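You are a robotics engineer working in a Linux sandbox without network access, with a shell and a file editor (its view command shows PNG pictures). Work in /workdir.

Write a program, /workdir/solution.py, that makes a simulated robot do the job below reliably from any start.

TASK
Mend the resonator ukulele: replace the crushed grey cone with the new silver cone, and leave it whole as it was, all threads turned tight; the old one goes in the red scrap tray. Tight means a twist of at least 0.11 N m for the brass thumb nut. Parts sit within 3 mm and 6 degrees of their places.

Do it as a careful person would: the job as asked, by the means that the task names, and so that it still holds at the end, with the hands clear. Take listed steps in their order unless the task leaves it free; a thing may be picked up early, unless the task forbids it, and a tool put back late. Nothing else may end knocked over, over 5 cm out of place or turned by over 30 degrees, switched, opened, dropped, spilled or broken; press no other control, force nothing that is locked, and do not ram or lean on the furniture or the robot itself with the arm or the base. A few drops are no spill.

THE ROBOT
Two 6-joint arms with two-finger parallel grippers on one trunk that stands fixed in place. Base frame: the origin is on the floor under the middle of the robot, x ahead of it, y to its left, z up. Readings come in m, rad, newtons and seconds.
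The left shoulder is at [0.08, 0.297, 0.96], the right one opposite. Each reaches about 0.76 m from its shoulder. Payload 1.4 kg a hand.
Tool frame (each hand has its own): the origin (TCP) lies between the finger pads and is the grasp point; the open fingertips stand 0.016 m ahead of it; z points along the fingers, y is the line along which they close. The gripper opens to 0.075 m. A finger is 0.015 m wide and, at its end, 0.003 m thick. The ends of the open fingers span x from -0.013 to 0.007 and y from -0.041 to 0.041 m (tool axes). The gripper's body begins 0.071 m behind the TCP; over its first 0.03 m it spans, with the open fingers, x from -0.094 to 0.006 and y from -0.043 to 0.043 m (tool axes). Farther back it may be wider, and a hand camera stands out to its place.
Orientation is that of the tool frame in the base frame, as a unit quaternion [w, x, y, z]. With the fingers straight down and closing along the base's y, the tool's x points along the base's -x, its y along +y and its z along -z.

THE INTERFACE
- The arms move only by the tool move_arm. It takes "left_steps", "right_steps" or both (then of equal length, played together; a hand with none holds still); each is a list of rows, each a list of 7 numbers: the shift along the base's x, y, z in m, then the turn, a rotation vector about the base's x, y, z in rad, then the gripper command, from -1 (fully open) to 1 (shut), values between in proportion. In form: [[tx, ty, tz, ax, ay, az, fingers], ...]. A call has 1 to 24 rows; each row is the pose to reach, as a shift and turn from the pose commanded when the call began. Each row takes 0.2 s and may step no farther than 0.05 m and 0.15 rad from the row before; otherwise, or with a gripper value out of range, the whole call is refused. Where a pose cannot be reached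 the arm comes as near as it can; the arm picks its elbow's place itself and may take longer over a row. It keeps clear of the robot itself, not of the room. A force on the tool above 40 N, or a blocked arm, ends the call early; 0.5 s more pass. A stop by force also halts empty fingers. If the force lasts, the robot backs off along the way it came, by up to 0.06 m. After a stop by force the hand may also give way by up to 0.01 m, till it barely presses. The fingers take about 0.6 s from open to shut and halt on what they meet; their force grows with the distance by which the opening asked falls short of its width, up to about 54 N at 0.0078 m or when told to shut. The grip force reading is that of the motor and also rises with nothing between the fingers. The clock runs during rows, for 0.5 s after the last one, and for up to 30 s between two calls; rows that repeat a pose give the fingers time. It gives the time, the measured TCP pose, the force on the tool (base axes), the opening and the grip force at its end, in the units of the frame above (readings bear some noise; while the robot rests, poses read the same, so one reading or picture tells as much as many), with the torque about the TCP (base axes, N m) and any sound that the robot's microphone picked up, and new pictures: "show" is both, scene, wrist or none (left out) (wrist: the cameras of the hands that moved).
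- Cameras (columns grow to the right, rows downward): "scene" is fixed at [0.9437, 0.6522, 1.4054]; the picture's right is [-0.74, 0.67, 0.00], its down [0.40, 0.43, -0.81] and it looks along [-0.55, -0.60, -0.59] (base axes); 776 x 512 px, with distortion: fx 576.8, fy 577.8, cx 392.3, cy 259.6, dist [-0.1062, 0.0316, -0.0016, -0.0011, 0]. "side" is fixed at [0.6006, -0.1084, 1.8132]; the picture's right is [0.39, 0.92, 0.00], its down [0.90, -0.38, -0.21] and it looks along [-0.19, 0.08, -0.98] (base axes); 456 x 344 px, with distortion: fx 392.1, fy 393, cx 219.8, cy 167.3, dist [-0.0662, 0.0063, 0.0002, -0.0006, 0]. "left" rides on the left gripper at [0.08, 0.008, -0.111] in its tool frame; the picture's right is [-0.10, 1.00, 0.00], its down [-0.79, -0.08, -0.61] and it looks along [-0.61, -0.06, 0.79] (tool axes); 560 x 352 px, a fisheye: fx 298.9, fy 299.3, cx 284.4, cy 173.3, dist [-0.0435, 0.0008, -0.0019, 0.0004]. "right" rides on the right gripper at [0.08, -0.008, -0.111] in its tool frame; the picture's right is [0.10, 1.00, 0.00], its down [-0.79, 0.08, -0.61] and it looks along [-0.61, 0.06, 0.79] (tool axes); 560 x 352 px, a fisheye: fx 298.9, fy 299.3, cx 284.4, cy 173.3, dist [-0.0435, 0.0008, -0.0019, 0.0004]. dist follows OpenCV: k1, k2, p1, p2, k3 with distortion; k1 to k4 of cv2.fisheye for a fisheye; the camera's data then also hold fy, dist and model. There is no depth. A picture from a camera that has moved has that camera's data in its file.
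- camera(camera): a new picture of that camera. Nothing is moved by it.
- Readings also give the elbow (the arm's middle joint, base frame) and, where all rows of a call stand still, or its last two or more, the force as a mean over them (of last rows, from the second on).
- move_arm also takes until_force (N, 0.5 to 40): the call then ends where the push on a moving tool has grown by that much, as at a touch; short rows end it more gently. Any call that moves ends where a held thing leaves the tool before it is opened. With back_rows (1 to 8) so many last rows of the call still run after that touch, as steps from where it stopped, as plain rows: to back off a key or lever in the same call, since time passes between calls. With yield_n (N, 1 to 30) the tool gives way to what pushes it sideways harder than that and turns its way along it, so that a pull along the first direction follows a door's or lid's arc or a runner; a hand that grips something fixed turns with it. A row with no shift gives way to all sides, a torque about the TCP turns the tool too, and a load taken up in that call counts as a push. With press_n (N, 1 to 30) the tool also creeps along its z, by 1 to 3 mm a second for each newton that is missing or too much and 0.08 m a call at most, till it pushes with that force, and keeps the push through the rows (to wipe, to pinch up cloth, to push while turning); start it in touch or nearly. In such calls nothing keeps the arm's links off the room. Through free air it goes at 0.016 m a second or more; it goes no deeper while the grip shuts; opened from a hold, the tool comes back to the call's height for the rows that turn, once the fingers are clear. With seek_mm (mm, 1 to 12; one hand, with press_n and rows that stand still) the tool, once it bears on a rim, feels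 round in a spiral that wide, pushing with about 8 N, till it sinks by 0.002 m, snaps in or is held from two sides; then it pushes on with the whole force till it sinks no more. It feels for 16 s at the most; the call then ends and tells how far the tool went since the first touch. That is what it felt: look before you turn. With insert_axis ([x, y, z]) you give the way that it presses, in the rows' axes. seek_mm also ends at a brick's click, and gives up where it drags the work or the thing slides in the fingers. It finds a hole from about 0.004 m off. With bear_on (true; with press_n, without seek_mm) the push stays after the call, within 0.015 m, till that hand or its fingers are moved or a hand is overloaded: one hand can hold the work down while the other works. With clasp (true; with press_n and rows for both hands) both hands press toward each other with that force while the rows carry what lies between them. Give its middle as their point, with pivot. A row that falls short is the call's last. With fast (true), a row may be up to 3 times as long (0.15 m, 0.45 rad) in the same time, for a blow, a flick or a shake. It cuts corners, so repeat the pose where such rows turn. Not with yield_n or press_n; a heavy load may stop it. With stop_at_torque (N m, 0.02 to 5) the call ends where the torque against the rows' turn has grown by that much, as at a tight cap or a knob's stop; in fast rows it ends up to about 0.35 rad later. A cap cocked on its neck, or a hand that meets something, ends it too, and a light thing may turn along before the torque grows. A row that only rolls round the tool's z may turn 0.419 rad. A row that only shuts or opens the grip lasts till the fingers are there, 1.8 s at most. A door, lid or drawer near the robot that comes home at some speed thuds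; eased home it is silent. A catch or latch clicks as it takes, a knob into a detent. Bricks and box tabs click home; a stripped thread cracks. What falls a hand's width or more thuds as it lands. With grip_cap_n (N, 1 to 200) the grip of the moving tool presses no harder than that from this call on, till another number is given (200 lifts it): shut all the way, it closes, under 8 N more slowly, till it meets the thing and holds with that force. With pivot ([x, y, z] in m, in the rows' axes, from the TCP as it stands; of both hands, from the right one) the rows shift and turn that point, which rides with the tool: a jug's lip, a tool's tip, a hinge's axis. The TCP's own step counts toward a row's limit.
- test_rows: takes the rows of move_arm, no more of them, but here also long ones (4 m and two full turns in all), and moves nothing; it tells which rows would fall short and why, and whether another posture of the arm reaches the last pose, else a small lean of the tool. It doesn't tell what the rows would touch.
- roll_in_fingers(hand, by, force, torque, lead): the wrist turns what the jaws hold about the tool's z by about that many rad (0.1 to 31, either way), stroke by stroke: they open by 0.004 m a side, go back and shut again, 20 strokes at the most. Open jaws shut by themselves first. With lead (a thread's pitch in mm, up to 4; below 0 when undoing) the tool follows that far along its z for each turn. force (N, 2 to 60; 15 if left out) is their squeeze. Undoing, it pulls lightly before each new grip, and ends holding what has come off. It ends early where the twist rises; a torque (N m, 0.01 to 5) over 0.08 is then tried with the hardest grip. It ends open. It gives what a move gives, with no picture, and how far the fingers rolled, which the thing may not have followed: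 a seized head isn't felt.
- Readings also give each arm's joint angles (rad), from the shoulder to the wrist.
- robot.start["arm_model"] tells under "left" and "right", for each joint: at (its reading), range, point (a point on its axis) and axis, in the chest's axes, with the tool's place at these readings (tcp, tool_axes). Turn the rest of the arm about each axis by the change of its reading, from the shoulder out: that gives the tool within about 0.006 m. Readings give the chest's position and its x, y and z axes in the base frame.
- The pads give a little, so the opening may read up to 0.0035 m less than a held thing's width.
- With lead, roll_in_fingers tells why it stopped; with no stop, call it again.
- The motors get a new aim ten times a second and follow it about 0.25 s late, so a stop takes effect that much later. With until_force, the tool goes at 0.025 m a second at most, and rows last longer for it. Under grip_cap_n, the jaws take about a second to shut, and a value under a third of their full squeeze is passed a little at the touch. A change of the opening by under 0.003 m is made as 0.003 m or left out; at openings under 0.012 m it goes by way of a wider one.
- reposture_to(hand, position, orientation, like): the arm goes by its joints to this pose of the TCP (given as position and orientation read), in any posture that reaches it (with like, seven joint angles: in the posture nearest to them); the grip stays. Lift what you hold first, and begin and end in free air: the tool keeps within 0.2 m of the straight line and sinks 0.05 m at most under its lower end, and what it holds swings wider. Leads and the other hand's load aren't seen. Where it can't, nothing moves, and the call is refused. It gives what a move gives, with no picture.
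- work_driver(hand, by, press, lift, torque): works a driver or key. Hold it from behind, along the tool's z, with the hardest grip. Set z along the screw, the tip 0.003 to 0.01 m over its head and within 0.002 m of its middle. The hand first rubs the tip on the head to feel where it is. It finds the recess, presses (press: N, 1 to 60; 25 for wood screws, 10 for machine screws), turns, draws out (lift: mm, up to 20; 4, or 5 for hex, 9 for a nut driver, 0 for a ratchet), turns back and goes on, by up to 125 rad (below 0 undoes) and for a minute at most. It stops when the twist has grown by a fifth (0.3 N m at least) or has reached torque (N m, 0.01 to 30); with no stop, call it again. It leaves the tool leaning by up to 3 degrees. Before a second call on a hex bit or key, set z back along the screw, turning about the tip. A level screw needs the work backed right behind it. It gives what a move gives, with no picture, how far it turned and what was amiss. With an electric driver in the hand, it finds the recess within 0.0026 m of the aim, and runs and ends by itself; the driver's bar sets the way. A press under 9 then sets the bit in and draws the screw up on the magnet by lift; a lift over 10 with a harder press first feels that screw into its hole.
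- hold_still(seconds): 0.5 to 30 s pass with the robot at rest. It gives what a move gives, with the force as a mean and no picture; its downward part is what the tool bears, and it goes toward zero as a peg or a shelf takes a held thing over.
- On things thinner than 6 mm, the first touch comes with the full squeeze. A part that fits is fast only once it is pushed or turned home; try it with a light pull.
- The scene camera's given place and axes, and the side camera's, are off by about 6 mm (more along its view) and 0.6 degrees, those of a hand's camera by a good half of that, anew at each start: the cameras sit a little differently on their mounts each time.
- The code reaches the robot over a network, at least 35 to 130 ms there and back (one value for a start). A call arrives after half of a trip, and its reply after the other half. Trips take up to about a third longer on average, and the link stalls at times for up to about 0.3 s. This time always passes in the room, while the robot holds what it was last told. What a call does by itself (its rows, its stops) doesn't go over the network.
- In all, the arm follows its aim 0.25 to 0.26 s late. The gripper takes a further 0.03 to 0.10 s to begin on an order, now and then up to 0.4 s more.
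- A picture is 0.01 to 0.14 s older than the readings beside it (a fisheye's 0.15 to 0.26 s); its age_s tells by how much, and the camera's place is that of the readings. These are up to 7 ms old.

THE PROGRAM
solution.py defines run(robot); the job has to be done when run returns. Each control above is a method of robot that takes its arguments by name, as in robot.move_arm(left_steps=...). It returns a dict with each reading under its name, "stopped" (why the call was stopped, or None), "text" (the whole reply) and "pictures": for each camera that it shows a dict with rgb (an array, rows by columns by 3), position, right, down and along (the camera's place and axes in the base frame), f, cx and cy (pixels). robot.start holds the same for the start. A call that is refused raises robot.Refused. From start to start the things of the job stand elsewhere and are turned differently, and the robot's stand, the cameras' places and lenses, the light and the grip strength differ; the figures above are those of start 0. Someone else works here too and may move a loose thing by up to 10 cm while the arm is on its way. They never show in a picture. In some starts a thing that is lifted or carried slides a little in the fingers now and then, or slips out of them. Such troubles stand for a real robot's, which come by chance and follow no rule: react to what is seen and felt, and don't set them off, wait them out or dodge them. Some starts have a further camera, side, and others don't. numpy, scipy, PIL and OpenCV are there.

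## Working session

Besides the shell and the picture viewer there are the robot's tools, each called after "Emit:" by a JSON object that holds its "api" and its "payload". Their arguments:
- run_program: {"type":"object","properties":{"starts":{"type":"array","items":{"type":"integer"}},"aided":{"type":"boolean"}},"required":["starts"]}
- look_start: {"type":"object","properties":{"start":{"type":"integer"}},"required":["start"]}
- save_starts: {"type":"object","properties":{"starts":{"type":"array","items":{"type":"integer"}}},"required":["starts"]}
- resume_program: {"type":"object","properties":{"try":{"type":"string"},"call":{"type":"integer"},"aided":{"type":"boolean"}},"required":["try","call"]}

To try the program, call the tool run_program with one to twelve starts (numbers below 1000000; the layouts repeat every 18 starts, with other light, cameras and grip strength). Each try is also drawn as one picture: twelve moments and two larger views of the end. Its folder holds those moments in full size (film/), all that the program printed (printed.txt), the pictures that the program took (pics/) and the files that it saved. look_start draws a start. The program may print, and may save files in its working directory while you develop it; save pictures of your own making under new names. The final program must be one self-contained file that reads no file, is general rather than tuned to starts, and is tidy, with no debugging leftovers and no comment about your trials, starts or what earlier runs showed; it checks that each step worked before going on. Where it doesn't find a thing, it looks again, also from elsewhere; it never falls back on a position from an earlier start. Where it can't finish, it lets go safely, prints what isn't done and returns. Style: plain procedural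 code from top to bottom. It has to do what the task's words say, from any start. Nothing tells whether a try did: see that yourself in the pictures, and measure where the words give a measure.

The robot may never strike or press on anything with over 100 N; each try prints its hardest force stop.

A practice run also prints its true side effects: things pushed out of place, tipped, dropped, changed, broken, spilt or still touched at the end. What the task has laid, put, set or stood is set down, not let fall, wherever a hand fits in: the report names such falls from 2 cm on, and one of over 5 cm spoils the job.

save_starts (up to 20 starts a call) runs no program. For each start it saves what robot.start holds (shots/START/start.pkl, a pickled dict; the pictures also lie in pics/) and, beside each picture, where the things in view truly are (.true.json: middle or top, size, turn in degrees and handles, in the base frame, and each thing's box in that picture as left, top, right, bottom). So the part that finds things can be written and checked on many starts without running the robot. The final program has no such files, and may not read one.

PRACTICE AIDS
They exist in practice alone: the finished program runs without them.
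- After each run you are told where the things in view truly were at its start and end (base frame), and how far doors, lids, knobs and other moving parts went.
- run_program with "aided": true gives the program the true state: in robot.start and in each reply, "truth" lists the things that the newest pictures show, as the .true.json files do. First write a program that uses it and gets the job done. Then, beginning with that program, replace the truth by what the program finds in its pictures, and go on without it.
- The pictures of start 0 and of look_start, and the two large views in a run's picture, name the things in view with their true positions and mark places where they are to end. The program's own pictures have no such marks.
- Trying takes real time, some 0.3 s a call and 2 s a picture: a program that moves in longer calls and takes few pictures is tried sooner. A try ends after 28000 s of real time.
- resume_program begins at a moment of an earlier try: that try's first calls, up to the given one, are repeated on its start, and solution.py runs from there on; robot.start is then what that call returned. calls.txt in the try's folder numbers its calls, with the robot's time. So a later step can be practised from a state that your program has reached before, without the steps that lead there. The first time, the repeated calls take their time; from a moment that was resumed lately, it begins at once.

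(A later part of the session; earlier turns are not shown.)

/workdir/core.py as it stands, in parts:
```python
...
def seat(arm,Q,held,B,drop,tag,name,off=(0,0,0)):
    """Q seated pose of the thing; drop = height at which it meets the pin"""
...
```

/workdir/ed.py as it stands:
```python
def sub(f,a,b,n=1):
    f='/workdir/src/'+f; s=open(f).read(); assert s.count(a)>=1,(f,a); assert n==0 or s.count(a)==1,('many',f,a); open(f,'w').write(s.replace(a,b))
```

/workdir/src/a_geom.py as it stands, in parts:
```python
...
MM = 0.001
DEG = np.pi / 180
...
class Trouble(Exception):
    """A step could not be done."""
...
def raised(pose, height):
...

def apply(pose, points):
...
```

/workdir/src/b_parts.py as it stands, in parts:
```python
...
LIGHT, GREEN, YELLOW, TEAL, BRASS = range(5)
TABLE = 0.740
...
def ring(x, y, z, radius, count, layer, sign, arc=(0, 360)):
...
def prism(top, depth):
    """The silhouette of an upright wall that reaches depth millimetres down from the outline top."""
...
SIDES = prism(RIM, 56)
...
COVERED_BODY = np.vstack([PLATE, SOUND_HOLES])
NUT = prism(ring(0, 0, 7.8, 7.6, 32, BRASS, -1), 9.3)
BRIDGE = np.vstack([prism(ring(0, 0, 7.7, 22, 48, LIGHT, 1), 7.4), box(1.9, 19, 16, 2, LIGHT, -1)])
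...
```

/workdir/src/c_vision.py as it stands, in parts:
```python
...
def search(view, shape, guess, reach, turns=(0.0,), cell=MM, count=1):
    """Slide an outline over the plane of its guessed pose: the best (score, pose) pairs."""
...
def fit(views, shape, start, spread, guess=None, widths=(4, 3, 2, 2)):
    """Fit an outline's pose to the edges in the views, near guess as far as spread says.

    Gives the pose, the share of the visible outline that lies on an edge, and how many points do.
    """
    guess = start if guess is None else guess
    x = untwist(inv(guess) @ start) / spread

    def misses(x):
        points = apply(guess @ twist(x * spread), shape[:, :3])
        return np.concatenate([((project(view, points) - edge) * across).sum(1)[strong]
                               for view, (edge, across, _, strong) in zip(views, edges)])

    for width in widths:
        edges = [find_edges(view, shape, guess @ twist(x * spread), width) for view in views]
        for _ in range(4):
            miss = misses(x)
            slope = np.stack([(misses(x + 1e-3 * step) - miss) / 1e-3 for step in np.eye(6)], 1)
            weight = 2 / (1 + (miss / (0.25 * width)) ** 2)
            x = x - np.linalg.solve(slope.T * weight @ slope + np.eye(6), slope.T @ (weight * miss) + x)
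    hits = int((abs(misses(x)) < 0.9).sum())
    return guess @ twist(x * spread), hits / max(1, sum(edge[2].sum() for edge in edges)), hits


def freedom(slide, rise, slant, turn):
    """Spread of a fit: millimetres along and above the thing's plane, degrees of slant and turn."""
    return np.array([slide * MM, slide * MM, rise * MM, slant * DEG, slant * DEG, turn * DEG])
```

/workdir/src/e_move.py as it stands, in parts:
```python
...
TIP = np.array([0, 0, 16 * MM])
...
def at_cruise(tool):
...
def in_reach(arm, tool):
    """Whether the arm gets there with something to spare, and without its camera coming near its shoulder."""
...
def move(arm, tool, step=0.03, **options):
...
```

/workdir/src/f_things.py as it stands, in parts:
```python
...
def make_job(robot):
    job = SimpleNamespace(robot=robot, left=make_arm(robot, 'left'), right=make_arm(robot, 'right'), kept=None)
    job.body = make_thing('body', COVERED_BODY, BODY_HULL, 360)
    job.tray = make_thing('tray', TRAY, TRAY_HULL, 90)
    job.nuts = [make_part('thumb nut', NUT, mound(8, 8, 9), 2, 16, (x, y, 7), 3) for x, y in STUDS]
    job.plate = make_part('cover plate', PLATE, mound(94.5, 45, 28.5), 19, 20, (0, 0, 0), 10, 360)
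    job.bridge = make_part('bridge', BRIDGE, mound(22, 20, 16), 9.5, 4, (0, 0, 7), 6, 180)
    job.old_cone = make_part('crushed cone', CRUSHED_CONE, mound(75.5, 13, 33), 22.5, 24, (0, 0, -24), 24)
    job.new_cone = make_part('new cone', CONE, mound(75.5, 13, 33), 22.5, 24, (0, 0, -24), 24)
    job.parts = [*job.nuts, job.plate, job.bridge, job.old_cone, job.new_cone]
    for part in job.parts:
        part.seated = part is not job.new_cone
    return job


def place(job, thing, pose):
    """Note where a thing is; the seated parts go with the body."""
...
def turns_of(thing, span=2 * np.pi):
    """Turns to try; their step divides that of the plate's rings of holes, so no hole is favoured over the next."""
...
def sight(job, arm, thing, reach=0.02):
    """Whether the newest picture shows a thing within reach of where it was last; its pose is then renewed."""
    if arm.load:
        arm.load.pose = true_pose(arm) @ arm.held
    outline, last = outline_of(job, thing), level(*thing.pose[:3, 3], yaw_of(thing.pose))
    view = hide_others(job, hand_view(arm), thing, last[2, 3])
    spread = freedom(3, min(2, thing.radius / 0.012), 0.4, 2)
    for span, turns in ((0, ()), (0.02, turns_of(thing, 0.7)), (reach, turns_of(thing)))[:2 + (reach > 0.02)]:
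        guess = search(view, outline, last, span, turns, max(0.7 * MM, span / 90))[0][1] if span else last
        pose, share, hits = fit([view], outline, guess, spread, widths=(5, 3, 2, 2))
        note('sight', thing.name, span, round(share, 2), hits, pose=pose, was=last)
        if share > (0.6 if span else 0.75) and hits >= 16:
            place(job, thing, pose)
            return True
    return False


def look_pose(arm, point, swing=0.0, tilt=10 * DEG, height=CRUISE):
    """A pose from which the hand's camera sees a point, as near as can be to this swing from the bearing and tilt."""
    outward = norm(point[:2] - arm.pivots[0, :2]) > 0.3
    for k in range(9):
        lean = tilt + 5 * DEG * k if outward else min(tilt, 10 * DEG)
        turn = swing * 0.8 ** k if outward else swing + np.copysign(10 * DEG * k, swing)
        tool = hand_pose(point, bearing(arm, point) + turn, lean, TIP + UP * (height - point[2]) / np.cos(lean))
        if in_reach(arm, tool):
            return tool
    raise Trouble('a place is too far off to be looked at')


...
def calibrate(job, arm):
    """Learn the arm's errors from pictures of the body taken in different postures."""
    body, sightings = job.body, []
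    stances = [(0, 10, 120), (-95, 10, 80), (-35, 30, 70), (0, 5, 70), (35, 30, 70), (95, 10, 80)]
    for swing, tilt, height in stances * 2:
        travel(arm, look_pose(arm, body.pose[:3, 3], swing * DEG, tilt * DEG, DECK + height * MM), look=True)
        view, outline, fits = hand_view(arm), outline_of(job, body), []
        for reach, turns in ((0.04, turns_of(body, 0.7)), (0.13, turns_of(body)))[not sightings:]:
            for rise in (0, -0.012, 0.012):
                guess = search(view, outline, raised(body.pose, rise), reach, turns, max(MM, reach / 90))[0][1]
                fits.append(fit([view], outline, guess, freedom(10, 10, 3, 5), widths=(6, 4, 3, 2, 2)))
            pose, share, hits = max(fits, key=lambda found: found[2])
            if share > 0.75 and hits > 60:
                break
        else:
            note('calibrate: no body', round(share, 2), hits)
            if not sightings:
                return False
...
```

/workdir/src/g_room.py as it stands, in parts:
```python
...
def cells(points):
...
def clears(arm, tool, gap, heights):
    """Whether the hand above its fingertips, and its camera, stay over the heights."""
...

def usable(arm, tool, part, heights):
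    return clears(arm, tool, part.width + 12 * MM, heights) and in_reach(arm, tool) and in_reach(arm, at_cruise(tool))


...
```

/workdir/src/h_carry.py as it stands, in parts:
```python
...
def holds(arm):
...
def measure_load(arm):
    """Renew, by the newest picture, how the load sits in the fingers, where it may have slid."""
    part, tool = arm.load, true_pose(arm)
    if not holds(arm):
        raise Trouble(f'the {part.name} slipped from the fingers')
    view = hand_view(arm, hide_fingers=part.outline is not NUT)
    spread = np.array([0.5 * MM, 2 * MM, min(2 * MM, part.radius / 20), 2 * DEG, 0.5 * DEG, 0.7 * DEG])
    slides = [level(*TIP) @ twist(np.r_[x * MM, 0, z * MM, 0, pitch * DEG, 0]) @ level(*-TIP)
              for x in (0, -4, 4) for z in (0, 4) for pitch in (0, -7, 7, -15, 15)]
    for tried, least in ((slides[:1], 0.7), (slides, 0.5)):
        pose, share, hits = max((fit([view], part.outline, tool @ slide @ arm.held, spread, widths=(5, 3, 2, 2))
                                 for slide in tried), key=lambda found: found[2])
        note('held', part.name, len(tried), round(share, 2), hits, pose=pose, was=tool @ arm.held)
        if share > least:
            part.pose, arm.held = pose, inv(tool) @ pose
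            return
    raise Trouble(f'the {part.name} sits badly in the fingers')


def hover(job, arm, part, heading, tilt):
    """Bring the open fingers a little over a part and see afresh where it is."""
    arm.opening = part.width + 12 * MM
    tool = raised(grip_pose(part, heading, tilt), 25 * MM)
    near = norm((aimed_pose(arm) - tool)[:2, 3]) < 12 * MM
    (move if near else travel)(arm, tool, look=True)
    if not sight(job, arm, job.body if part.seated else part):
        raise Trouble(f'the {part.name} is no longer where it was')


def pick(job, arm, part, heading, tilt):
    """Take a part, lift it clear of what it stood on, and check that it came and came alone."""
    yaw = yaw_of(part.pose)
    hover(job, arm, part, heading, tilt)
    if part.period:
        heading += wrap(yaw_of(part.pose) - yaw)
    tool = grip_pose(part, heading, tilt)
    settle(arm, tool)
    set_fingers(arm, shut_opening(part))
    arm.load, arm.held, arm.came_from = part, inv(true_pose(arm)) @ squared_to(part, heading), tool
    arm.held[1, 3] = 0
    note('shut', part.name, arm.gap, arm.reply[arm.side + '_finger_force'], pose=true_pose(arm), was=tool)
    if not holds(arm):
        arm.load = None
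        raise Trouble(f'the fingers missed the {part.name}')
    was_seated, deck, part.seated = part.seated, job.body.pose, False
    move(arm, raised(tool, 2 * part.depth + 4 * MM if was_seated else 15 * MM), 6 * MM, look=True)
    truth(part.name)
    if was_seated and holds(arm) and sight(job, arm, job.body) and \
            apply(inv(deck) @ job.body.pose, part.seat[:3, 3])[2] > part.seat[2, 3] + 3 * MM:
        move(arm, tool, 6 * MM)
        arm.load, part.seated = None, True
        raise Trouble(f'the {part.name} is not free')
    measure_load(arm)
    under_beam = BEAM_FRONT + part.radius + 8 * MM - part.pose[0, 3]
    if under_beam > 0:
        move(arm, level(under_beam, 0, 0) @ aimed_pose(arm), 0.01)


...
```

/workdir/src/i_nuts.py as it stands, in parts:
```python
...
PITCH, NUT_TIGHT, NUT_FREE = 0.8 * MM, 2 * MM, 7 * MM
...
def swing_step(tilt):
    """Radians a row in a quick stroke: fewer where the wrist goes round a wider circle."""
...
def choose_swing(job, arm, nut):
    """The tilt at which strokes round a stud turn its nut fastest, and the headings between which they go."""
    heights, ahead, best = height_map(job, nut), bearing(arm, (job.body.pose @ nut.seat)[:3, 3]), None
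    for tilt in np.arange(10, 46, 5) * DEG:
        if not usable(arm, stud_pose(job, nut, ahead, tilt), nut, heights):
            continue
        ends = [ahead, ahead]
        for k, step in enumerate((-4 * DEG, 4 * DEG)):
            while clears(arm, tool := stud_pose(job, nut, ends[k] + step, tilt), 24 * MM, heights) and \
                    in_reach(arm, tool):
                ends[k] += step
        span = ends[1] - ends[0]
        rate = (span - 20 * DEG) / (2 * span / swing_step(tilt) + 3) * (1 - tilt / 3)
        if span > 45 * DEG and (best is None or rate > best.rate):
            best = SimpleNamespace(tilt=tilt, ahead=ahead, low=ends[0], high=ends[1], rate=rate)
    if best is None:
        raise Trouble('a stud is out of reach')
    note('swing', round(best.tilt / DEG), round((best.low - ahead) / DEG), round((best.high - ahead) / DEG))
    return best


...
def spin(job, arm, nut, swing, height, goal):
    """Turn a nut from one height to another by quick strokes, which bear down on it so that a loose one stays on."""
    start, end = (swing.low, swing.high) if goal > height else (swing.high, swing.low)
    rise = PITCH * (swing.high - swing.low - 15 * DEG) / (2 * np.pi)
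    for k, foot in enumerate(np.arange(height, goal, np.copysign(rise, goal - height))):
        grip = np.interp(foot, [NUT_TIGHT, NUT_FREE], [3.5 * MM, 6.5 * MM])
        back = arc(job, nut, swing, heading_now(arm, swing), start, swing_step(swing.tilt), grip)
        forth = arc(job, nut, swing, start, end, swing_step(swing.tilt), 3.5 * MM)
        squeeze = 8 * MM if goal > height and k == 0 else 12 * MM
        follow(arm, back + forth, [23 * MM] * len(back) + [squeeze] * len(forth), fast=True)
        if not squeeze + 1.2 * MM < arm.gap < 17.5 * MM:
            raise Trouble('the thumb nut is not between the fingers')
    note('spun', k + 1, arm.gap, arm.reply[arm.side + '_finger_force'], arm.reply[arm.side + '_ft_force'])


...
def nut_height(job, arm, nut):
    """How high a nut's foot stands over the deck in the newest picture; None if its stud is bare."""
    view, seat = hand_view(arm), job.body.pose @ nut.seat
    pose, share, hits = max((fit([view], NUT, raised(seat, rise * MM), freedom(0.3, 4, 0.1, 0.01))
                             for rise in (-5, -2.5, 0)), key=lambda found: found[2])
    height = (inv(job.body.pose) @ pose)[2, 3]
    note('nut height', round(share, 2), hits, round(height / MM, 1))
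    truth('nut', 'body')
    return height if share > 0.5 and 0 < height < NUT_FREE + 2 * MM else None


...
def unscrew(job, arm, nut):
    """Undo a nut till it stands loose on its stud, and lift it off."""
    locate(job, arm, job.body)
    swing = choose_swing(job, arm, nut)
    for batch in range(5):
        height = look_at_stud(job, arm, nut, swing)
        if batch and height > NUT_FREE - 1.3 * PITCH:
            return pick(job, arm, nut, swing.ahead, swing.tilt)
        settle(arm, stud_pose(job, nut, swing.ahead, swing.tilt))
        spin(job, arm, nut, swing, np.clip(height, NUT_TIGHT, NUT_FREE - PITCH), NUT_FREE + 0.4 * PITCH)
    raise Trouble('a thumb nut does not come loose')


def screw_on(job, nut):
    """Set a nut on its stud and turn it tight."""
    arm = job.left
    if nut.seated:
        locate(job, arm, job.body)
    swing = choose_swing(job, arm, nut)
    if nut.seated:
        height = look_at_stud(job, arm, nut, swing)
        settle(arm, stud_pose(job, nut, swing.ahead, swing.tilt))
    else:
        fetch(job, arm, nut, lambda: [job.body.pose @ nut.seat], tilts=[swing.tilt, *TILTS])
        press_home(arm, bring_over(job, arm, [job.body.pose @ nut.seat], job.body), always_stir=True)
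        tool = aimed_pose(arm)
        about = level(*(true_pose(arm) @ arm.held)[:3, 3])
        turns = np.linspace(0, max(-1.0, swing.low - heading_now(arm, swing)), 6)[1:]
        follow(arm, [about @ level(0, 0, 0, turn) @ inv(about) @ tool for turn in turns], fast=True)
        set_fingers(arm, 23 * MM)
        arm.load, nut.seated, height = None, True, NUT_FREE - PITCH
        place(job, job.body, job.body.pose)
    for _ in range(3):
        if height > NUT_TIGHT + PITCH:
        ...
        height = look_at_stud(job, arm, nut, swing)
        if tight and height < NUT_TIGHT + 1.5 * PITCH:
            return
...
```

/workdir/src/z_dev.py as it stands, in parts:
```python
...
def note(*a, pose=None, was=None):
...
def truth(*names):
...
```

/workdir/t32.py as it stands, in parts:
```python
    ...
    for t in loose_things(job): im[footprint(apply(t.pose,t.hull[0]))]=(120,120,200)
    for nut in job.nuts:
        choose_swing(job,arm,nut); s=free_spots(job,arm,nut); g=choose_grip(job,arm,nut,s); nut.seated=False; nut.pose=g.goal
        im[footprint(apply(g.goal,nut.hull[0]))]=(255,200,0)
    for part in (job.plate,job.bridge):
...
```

View /workdir/v/a.png

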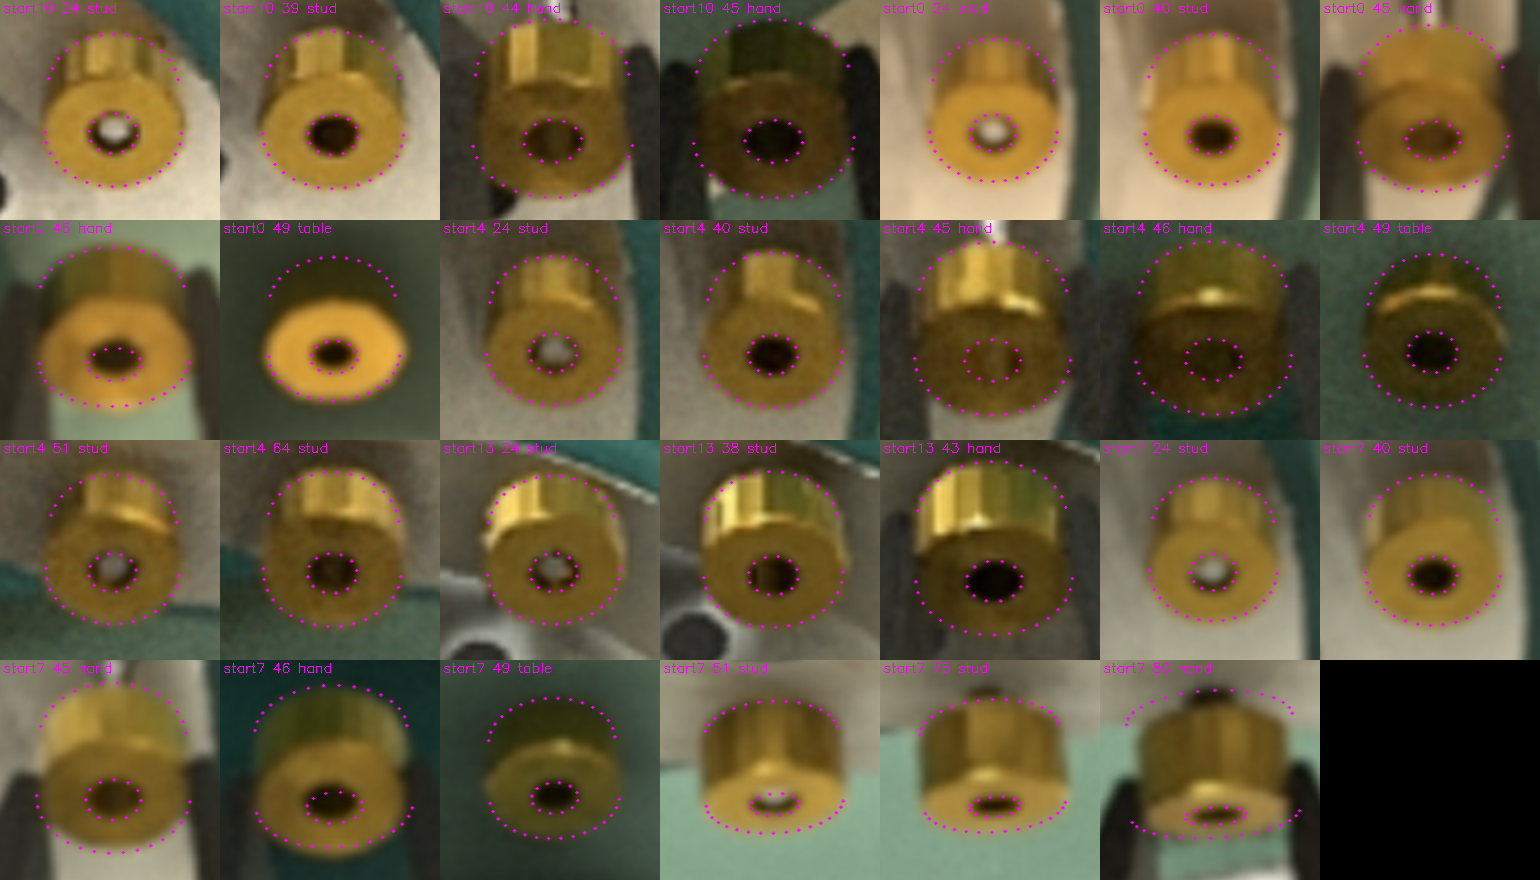

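```bash
cd /workdir && python3 - <<'EOF'
from ed import sub
sub('b_parts.py',"NUT = prism(ring(0, 0, 7.8, 7.6, 32, BRASS, -1), 9.3)","NUT = np.vstack([prism(ring(0, 0, 8.8, 7.5, 32, BRASS, -1), 8.7), ring(0, 0, 9, 2.7, 12, LIGHT, 1)])")
sub('c_vision.py',"abs(misses(x)) < 0.9","abs(misses(x)) < 1")
sub('c_vision.py','''def freedom(''','''def best_of(fits):
    """The first of some fits, unless a later one is clearly better; the rest is left untried after a very good one."""
    best = None
    for found in fits:
        if best is None or found[2] > 1.12 * best[2] + 2:
            best = found
        if best[1] > 0.85 and best[2] >= 16:
            break
    return best


def freedom(''')
s=open('src/f_things.py').read()
a=s.index("    for span, turns in ((0, ()), (0.02"); b=s.index("def look_pose")
s=s[:a]+'''    searches = [(0, ()), (0.02, turns_of(thing, 0.25)), (reach, turns_of(thing))][:2 + (reach > 0.02)]
    guesses = (search(view, outline, last, span, turns, max(0.7 * MM, span / 90))[0][1] if span else last
               for span, turns in searches)
    pose, share, hits = best_of(fit([view], outline, guess, spread, widths=(5, 3, 2, 2)) for guess in guesses)
    note('sight', thing.name, round(share, 2), hits, pose=pose, was=last)
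    if share < (0.45 if outline is NUT else 0.6) or hits < 16:
        return False
    place(job, thing, pose)
    return True


'''+s[b:]
open('src/f_things.py','w').write(s)
sub('f_things.py',"((0.04, turns_of(body, 0.7)), (0.13, turns_of(body)))[not sightings:]:","((0.04, turns_of(body, 0.25)), (0.13, turns_of(body)))[not sightings:]:")
sub('f_things.py',"guess = search(view, outline, raised(body.pose, rise), reach, turns, max(MM, reach / 90))[0][1]",
"guess = search(view, np.vstack([outline, SIDES]), raised(body.pose, rise), reach, turns, max(MM, reach / 90))[0][1]")
sub('f_things.py',"""    job.parts = [*job.nuts,""","""    for nut in job.nuts:
        nut.bias = None
    job.parts = [*job.nuts,""")
sub('g_room.py','''def usable(arm, tool, part, heights):
    return clears(arm, tool, part.width + 12 * MM, heights) and in_reach(arm, tool) and in_reach(arm, at_cruise(tool))
''','''def in_view(arm, tool, heights):
    """Whether nothing stands between the hand's camera and its fingertips."""
    line = np.linspace(apply(tool, TIP), (tool @ arm.mount)[:3, 3], 12)[3:]
    column, row = cells(line).T
    return (line[:, 2] > heights[row, column] + 8 * MM).all()


def usable(arm, tool, part, heights):
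    small_and_low = part.radius < 0.03 and apply(tool, TIP)[2] < TABLE + 0.02
    return clears(arm, tool, part.width + 12 * MM, heights) and (not small_and_low or in_view(arm, tool, heights)) \\
        and in_reach(arm, tool) and in_reach(arm, at_cruise(tool))
''')
s=open('src/h_carry.py').read()
a=s.index("    for tried, least in"); b=s.index("def hover")
s=s[:a]+'''    pose, share, hits = best_of(fit([view], part.outline, tool @ slide @ arm.held, spread, widths=(5, 3, 2, 2))
                                for slide in slides)
    note('held', part.name, round(share, 2), hits, pose=pose, was=tool @ arm.held)
    if share < 0.45:
        raise Trouble(f'the {part.name} sits badly in the fingers')
    part.pose, arm.held = pose, inv(tool) @ pose


'''+s[b:]
open('src/h_carry.py','w').write(s)
sub('h_carry.py',"""              for x in (0, -4, 4) for z in (0, 4) for pitch in (0, -7, 7, -15, 15)]""","""              for pitch in (0, -7, 7, -15, 15)[:1 if part.outline is NUT else 5] for z in (0, 4) for x in (0, -4, 4)]""")
sub('h_carry.py',"""    was_seated, deck, part.seated = part.seated, job.body.pose, False
    move(arm, raised(tool, 2 * part.depth + 4 * MM if was_seated else 15 * MM), 6 * MM, look=True)
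    truth(part.name)
    if was_seated and holds(arm) and sight(job, arm, job.body) and \\
            apply(inv(deck) @ job.body.pose, part.seat[:3, 3])[2] > part.seat[2, 3] + 3 * MM:
        move(arm, tool, 6 * MM)
        arm.load, part.seated = None, True
        raise Trouble(f'the {part.name} is not free')
""","""    was_seated, part.seated = part.seated, False
    move(arm, raised(tool, 2 * part.depth + 5 * MM if was_seated else 15 * MM), 6 * MM, look=True)
    truth(part.name)
    if was_seated and holds(arm):
        sight(job, arm, job.body)
        note('lifted', pose=part.pose, was=job.body.pose @ part.seat)
        if (inv(job.body.pose @ part.seat) @ part.pose)[2, 3] < part.depth + 2 * MM:
            move(arm, tool, 6 * MM)
            arm.load, part.seated = None, True
            raise Trouble(f'the {part.name} is not free')
""")
sub('i_nuts.py',"rise = PITCH * (swing.high - swing.low - 15 * DEG) / (2 * np.pi)","rise = PITCH * (swing.high - swing.low - 1.2 * swing_step(swing.tilt)) / (2 * np.pi)")
sub('i_nuts.py',"rate = (span - 20 * DEG) /","rate = (span - 1.2 * swing_step(tilt)) /")
sub('i_nuts.py',"""    return height if share > 0.5 and 0 < height < NUT_FREE + 2 * MM else None
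""","""    if share < 0.45 or not -MM < height < NUT_FREE + 2.5 * MM:
        return None
    if nut.bias is None:  # the first picture shows the nut as it is when tight
        nut.bias = np.clip(height - NUT_TIGHT, -1.5 * MM, 1.5 * MM)
    return height - nut.bias
""")
sub('i_nuts.py',"height > NUT_FREE - 1.3 * PITCH:","height > NUT_FREE - (0.3 + 0.4 * batch) * PITCH:")
sub('i_nuts.py',"NUT_FREE + 0.4 * PITCH)","NUT_FREE + 0.25 * PITCH)")
sub('i_nuts.py',"height < NUT_TIGHT + 1.5 * PITCH:","height < NUT_TIGHT + 2 * PITCH:")
EOF
python3 build.py dev noretry
```

```text
1485 lines
```

Emit:
{"api": "run_program", "payload": {"starts": [10,4,7,0,13], "aided": true}}

```text
start 10: the program ran to its end; ended at 143 s after 46 calls; force stops 0; side effects: ru nut0 is still touched; picture: runs/020_start10/film.png
truly, at the start (base frame, m): teal resonator ukulele body middle [0.366, 0.102, 0.774], turned -74.0 degrees; new silver cone middle [0.325, 0.389, 0.758], turned -98.0 degrees; round wooden bridge middle [0.356, 0.138, 0.813], turned -74.0 degrees; silver cover plate middle [0.356, 0.138, 0.813], turned -74.0 degrees; brass thumb nut middle [0.332, 0.22, 0.805], turned -74.0 degrees; brass thumb nut middle [0.434, 0.104, 0.805], turned -74.0 degrees; brass thumb nut middle [0.309, 0.067, 0.805], turned -74.0 degrees; crushed grey cone middle [0.356, 0.138, 0.792], turned -74.0 degrees; scrap top [0.345, -0.202, 0.744], turned -89.0 degrees; red scrap tray middle [0.345, -0.202, 0.754], turned -89.0 degrees; polishing cloth middle [0.544, 0.43, 0.76], its own corners [[0.553, 0.39, 0.741], [0.618, 0.45, 0.741], [0.565, 0.371, 0.765], [0.422, 0.464, 0.741]], 22% lying open; brass baseplate middle [0.5, -0.202, 0.747], turned -90.0 degrees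; wound coil middle [0.585, -0.192, 0.746], turned -90.0 degrees
truly, at the end (base frame, m): teal resonator ukulele body middle [0.365, 0.102, 0.774], turned -73.0 degrees; new silver cone middle [0.325, 0.389, 0.758], turned -98.0 degrees; round wooden bridge middle [0.354, 0.138, 0.813], turned -73.0 degrees; silver cover plate middle [0.354, 0.138, 0.813], turned -73.0 degrees; brass thumb nut middle [0.33, 0.219, 0.81], turned -58.0 degrees; brass thumb nut middle [0.432, 0.104, 0.805], turned -73.0 degrees; brass thumb nut middle [0.308, 0.067, 0.805], turned -73.0 degrees; crushed grey cone middle [0.354, 0.138, 0.792], turned -73.0 degrees; scrap top [0.345, -0.202, 0.744], turned -89.0 degrees; steel pole piece middle [0.484, -0.491, 0.759], turned -90.0 degrees; steel pole piece middle [0.484, -0.525, 0.759], turned -90.0 degrees; polishing cloth middle [0.544, 0.43, 0.76], its own corners [[0.553, 0.39, 0.741], [0.618, 0.45, 0.741], [0.565, 0.371, 0.765], [0.422, 0.464, 0.741]], 22% lying open; steel pole piece middle [0.484, -0.559, 0.759], turned -90.0 degrees; steel pole piece middle [0.484, -0.593, 0.759], turned -90.0 degrees; steel pole piece middle [0.52, -0.491, 0.759], turned -90.0 degrees; pole block middle [0.502, -0.542, 0.747], turned -90.0 degrees
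GAVE UP the thumb nut is not free

start 4: the program ran to its end; ended at 549 s after 185 calls; force stops 0; side effects: none; picture: runs/020_start4/film.png
truly, at the start (base frame, m): teal resonator ukulele body middle [0.451, 0.112, 0.774], turned -98.0 degrees; new silver cone middle [0.49, 0.363, 0.759], turned -90.0 degrees; round wooden bridge middle [0.456, 0.149, 0.813], turned -98.0 degrees; silver cover plate middle [0.456, 0.149, 0.813], turned -98.0 degrees; brass thumb nut middle [0.468, 0.234, 0.805], turned -98.0 degrees; brass thumb nut middle [0.513, 0.086, 0.805], turned -98.0 degrees; brass thumb nut middle [0.384, 0.104, 0.805], turned -98.0 degrees; crushed grey cone middle [0.456, 0.149, 0.792], turned -98.0 degrees; scrap top [0.424, -0.226, 0.744], turned -80.0 degrees; red scrap tray middle [0.424, -0.226, 0.754], turned -80.0 degrees; brass baseplate middle [0.6, -0.202, 0.747], turned -90.0 degrees
truly, at the end (base frame, m): teal resonator ukulele body middle [0.452, 0.112, 0.774], turned -98.0 degrees; new silver cone middle [0.49, 0.363, 0.759], turned -90.0 degrees; round wooden bridge middle [0.368, 0.346, 0.748], turned -81.0 degrees; silver cover plate middle [0.648, 0.246, 0.755], turned -95.0 degrees; brass thumb nut middle [0.375, 0.265, 0.744], turned -59.0 degrees; brass thumb nut middle [0.343, -0.001, 0.744], turned 25.0 degrees; crushed grey cone middle [0.457, 0.149, 0.792], turned -98.0 degrees; scrap top [0.424, -0.226, 0.744], turned -80.0 degrees; red scrap tray middle [0.424, -0.226, 0.754], turned -80.0 degrees; brass baseplate middle [0.6, -0.202, 0.747], turned -90.0 degrees; wound coil middle [0.685, -0.192, 0.746], turned -90.0 degrees; polishing cloth middle [0.644, 0.43, 0.76], its own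 corners [[0.653, 0.39, 0.741], [0.718, 0.45, 0.741], [0.665, 0.371, 0.765], [0.522, 0.464, 0.741]], 22% lying open; wound coil middle [0.743, -0.192, 0.746], turned -90.0 degrees
GAVE UP a place is too far off to be looked at

start 7: the program ran to its end; ended at 449 s after 175 calls; force stops 0; side effects: ru biscuit is still touched; picture: runs/020_start7/film.png
truly, at the start (base frame, m): teal resonator ukulele body middle [0.556, 0.111, 0.774], turned -89.0 degrees; new silver cone middle [0.463, 0.346, 0.758], turned -93.0 degrees; round wooden bridge middle [0.556, 0.149, 0.813], turned -89.0 degrees; silver cover plate middle [0.556, 0.149, 0.813], turned -89.0 degrees; brass thumb nut middle [0.555, 0.234, 0.805], turned -89.0 degrees; brass thumb nut middle [0.621, 0.095, 0.805], turned -89.0 degrees; brass thumb nut middle [0.491, 0.094, 0.805], turned -89.0 degrees; crushed grey cone middle [0.556, 0.149, 0.792], turned -89.0 degrees; scrap top [0.416, -0.256, 0.744], turned -97.0 degrees; red scrap tray middle [0.416, -0.256, 0.754], turned -97.0 degrees; brass baseplate middle [0.6, -0.202, 0.747], turned -90.0 degrees
truly, at the end (base frame, m): teal resonator ukulele body middle [0.557, 0.112, 0.774], turned -89.0 degrees; new silver cone middle [0.558, 0.149, 0.792], turned -118.0 degrees; round wooden bridge middle [0.388, 0.239, 0.76], turned -100.0 degrees; silver cover plate middle [0.358, 0.042, 0.755], turned -131.0 degrees; brass thumb nut middle [0.449, 0.238, 0.744], turned -44.0 degrees; brass thumb nut middle [0.428, 0.151, 0.744], turned -69.0 degrees; brass thumb nut middle [0.426, 0.195, 0.744], turned -21.0 degrees; crushed grey cone middle [0.409, -0.253, 0.762], turned -130.0 degrees; scrap top [0.416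, -0.256, 0.744], turned -97.0 degrees; polishing cloth middle [0.644, 0.43, 0.76], its own corners [[0.653, 0.39, 0.741], [0.718, 0.45, 0.741], [0.665, 0.371, 0.765], [0.522, 0.464, 0.741]], 22% lying open; red scrap tray middle [0.416, -0.256, 0.754], turned -97.0 degrees; steel pole piece middle [0.584, -0.491, 0.759], turned -90.0 degrees; steel pole piece middle [0.584, -0.525, 0.759], turned -90.0 degrees; steel pole piece middle [0.584, -0.559, 0.759], turned -90.0 degrees; steel pole piece middle [0.584, -0.593, 0.759], turned -90.0 degrees; pole block middle [0.602, -0.542, 0.747], turned -90.0 degrees
GAVE UP there is no place in reach for the bridge

start 0: the program ran to its end; ended at 243 s after 86 calls; force stops 0; side effects: ru nut1 is still touched; picture: runs/020_start0/film.png
truly, at the start (base frame, m): teal resonator ukulele body middle [0.509, 0.166, 0.774], turned -92.0 degrees; new silver cone middle [0.528, 0.403, 0.758], turned -91.0 degrees; round wooden bridge middle [0.51, 0.203, 0.813], turned -92.0 degrees; silver cover plate middle [0.51, 0.203, 0.813], turned -92.0 degrees; brass thumb nut middle [0.513, 0.288, 0.805], turned -92.0 degrees; brass thumb nut middle [0.573, 0.146, 0.805], turned -92.0 degrees; brass thumb nut middle [0.443, 0.151, 0.805], turned -92.0 degrees; crushed grey cone middle [0.51, 0.203, 0.792], turned -92.0 degrees; scrap top [0.479, -0.241, 0.744], turned -90.0 degrees; red scrap tray middle [0.479, -0.241, 0.754], turned -90.0 degrees
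truly, at the end (base frame, m): teal resonator ukulele body middle [0.51, 0.166, 0.774], turned -92.0 degrees; new silver cone middle [0.528, 0.403, 0.758], turned -91.0 degrees; round wooden bridge middle [0.511, 0.203, 0.813], turned -92.0 degrees; silver cover plate middle [0.511, 0.203, 0.813], turned -92.0 degrees; brass thumb nut middle [0.426, 0.319, 0.744], turned -50.0 degrees; brass thumb nut middle [0.399, 0.107, 0.79], turned 79.0 degrees; brass thumb nut middle [0.444, 0.151, 0.805], turned -92.0 degrees; crushed grey cone middle [0.511, 0.203, 0.792], turned -92.0 degrees; scrap top [0.479, -0.241, 0.744], turned -90.0 degrees; red scrap tray middle [0.479, -0.241, 0.754], turned -90.0 degrees; brass baseplate middle [0.65, -0.152, 0.747], turned -90.0 degrees; steel pole piece middle [0.634, -0.441, 0.759], turned -90.0 degrees; steel pole piece middle [0.634, -0.475, 0.759], turned -90.0 degrees; wound coil middle [0.735, -0.142, 0.746], turned -90.0 degrees; steel pole piece middle [0.634, -0.509, 0.759], turned -90.0 degrees; steel pole piece middle [0.634, -0.543, 0.759], turned -90.0 degrees
GAVE UP the thumb nut sits badly in the fingers

start 13: the program ran to its end; ended at 411 s after 150 calls; force stops 0; side effects: ru old cone is still touched; picture: runs/020_start13/film.png
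truly, at the start (base frame, m): teal resonator ukulele body middle [0.484, 0.053, 0.774], turned -54.0 degrees; new silver cone middle [0.324, 0.266, 0.758], turned -46.0 degrees; round wooden bridge middle [0.462, 0.083, 0.813], turned -54.0 degrees; silver cover plate middle [0.462, 0.083, 0.813], turned -54.0 degrees; brass thumb nut middle [0.413, 0.152, 0.805], turned -54.0 degrees; brass thumb nut middle [0.547, 0.077, 0.805], turned -54.0 degrees; brass thumb nut middle [0.441, 0.001, 0.805], turned -54.0 degrees; crushed grey cone middle [0.462, 0.083, 0.792], turned -54.0 degrees; scrap top [0.757, -0.21, 0.744], turned -35.0 degrees; polishing cloth middle [0.399, 0.441, 0.76], its own corners [[0.434, 0.419, 0.741], [0.437, 0.508, 0.741], [0.456, 0.414, 0.765], [0.289, 0.379, 0.741]], 22% lying open
truly, at the end (base frame, m): teal resonator ukulele body middle [0.484, 0.053, 0.774], turned -54.0 degrees; new silver cone middle [0.324, 0.266, 0.758], turned -46.0 degrees; round wooden bridge middle [0.508, 0.448, 0.748], turned -71.0 degrees; silver cover plate middle [0.522, 0.302, 0.755], turned -90.0 degrees; brass thumb nut middle [0.422, 0.217, 0.744], turned 110.0 degrees; brass thumb nut middle [0.322, 0.1, 0.744], turned 61.0 degrees; brass thumb nut middle [0.331, 0.137, 0.744], turned 171.0 degrees; crushed grey cone middle [0.461, 0.082, 0.843], turned -54.0 degrees; scrap top [0.757, -0.21, 0.744], turned -35.0 degrees; polishing cloth middle [0.399, 0.441, 0.76], its own corners [[0.434, 0.419, 0.741], [0.437, 0.508, 0.741], [0.456, 0.414, 0.765], [0.289, 0.379, 0.741]], 22% lying open; black tone knob middle [0.223, 0.608, 0.756], turned -45.0 degrees; knurled cap nut middle [0.269, 0.651, 0.754], turned -45.0 degrees; gold volume knob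 middle [0.182, 0.649, 0.756], turned -45.0 degrees; brass thumbwheel middle [0.226, 0.693, 0.757], turned -45.0 degrees; knurled cap nut middle [0.311, 0.693, 0.754], turned -45.0 degrees; gold volume knob middle [0.141, 0.69, 0.756], turned -45.0 degrees
GAVE UP the crushed cone sits badly in the fingers
```

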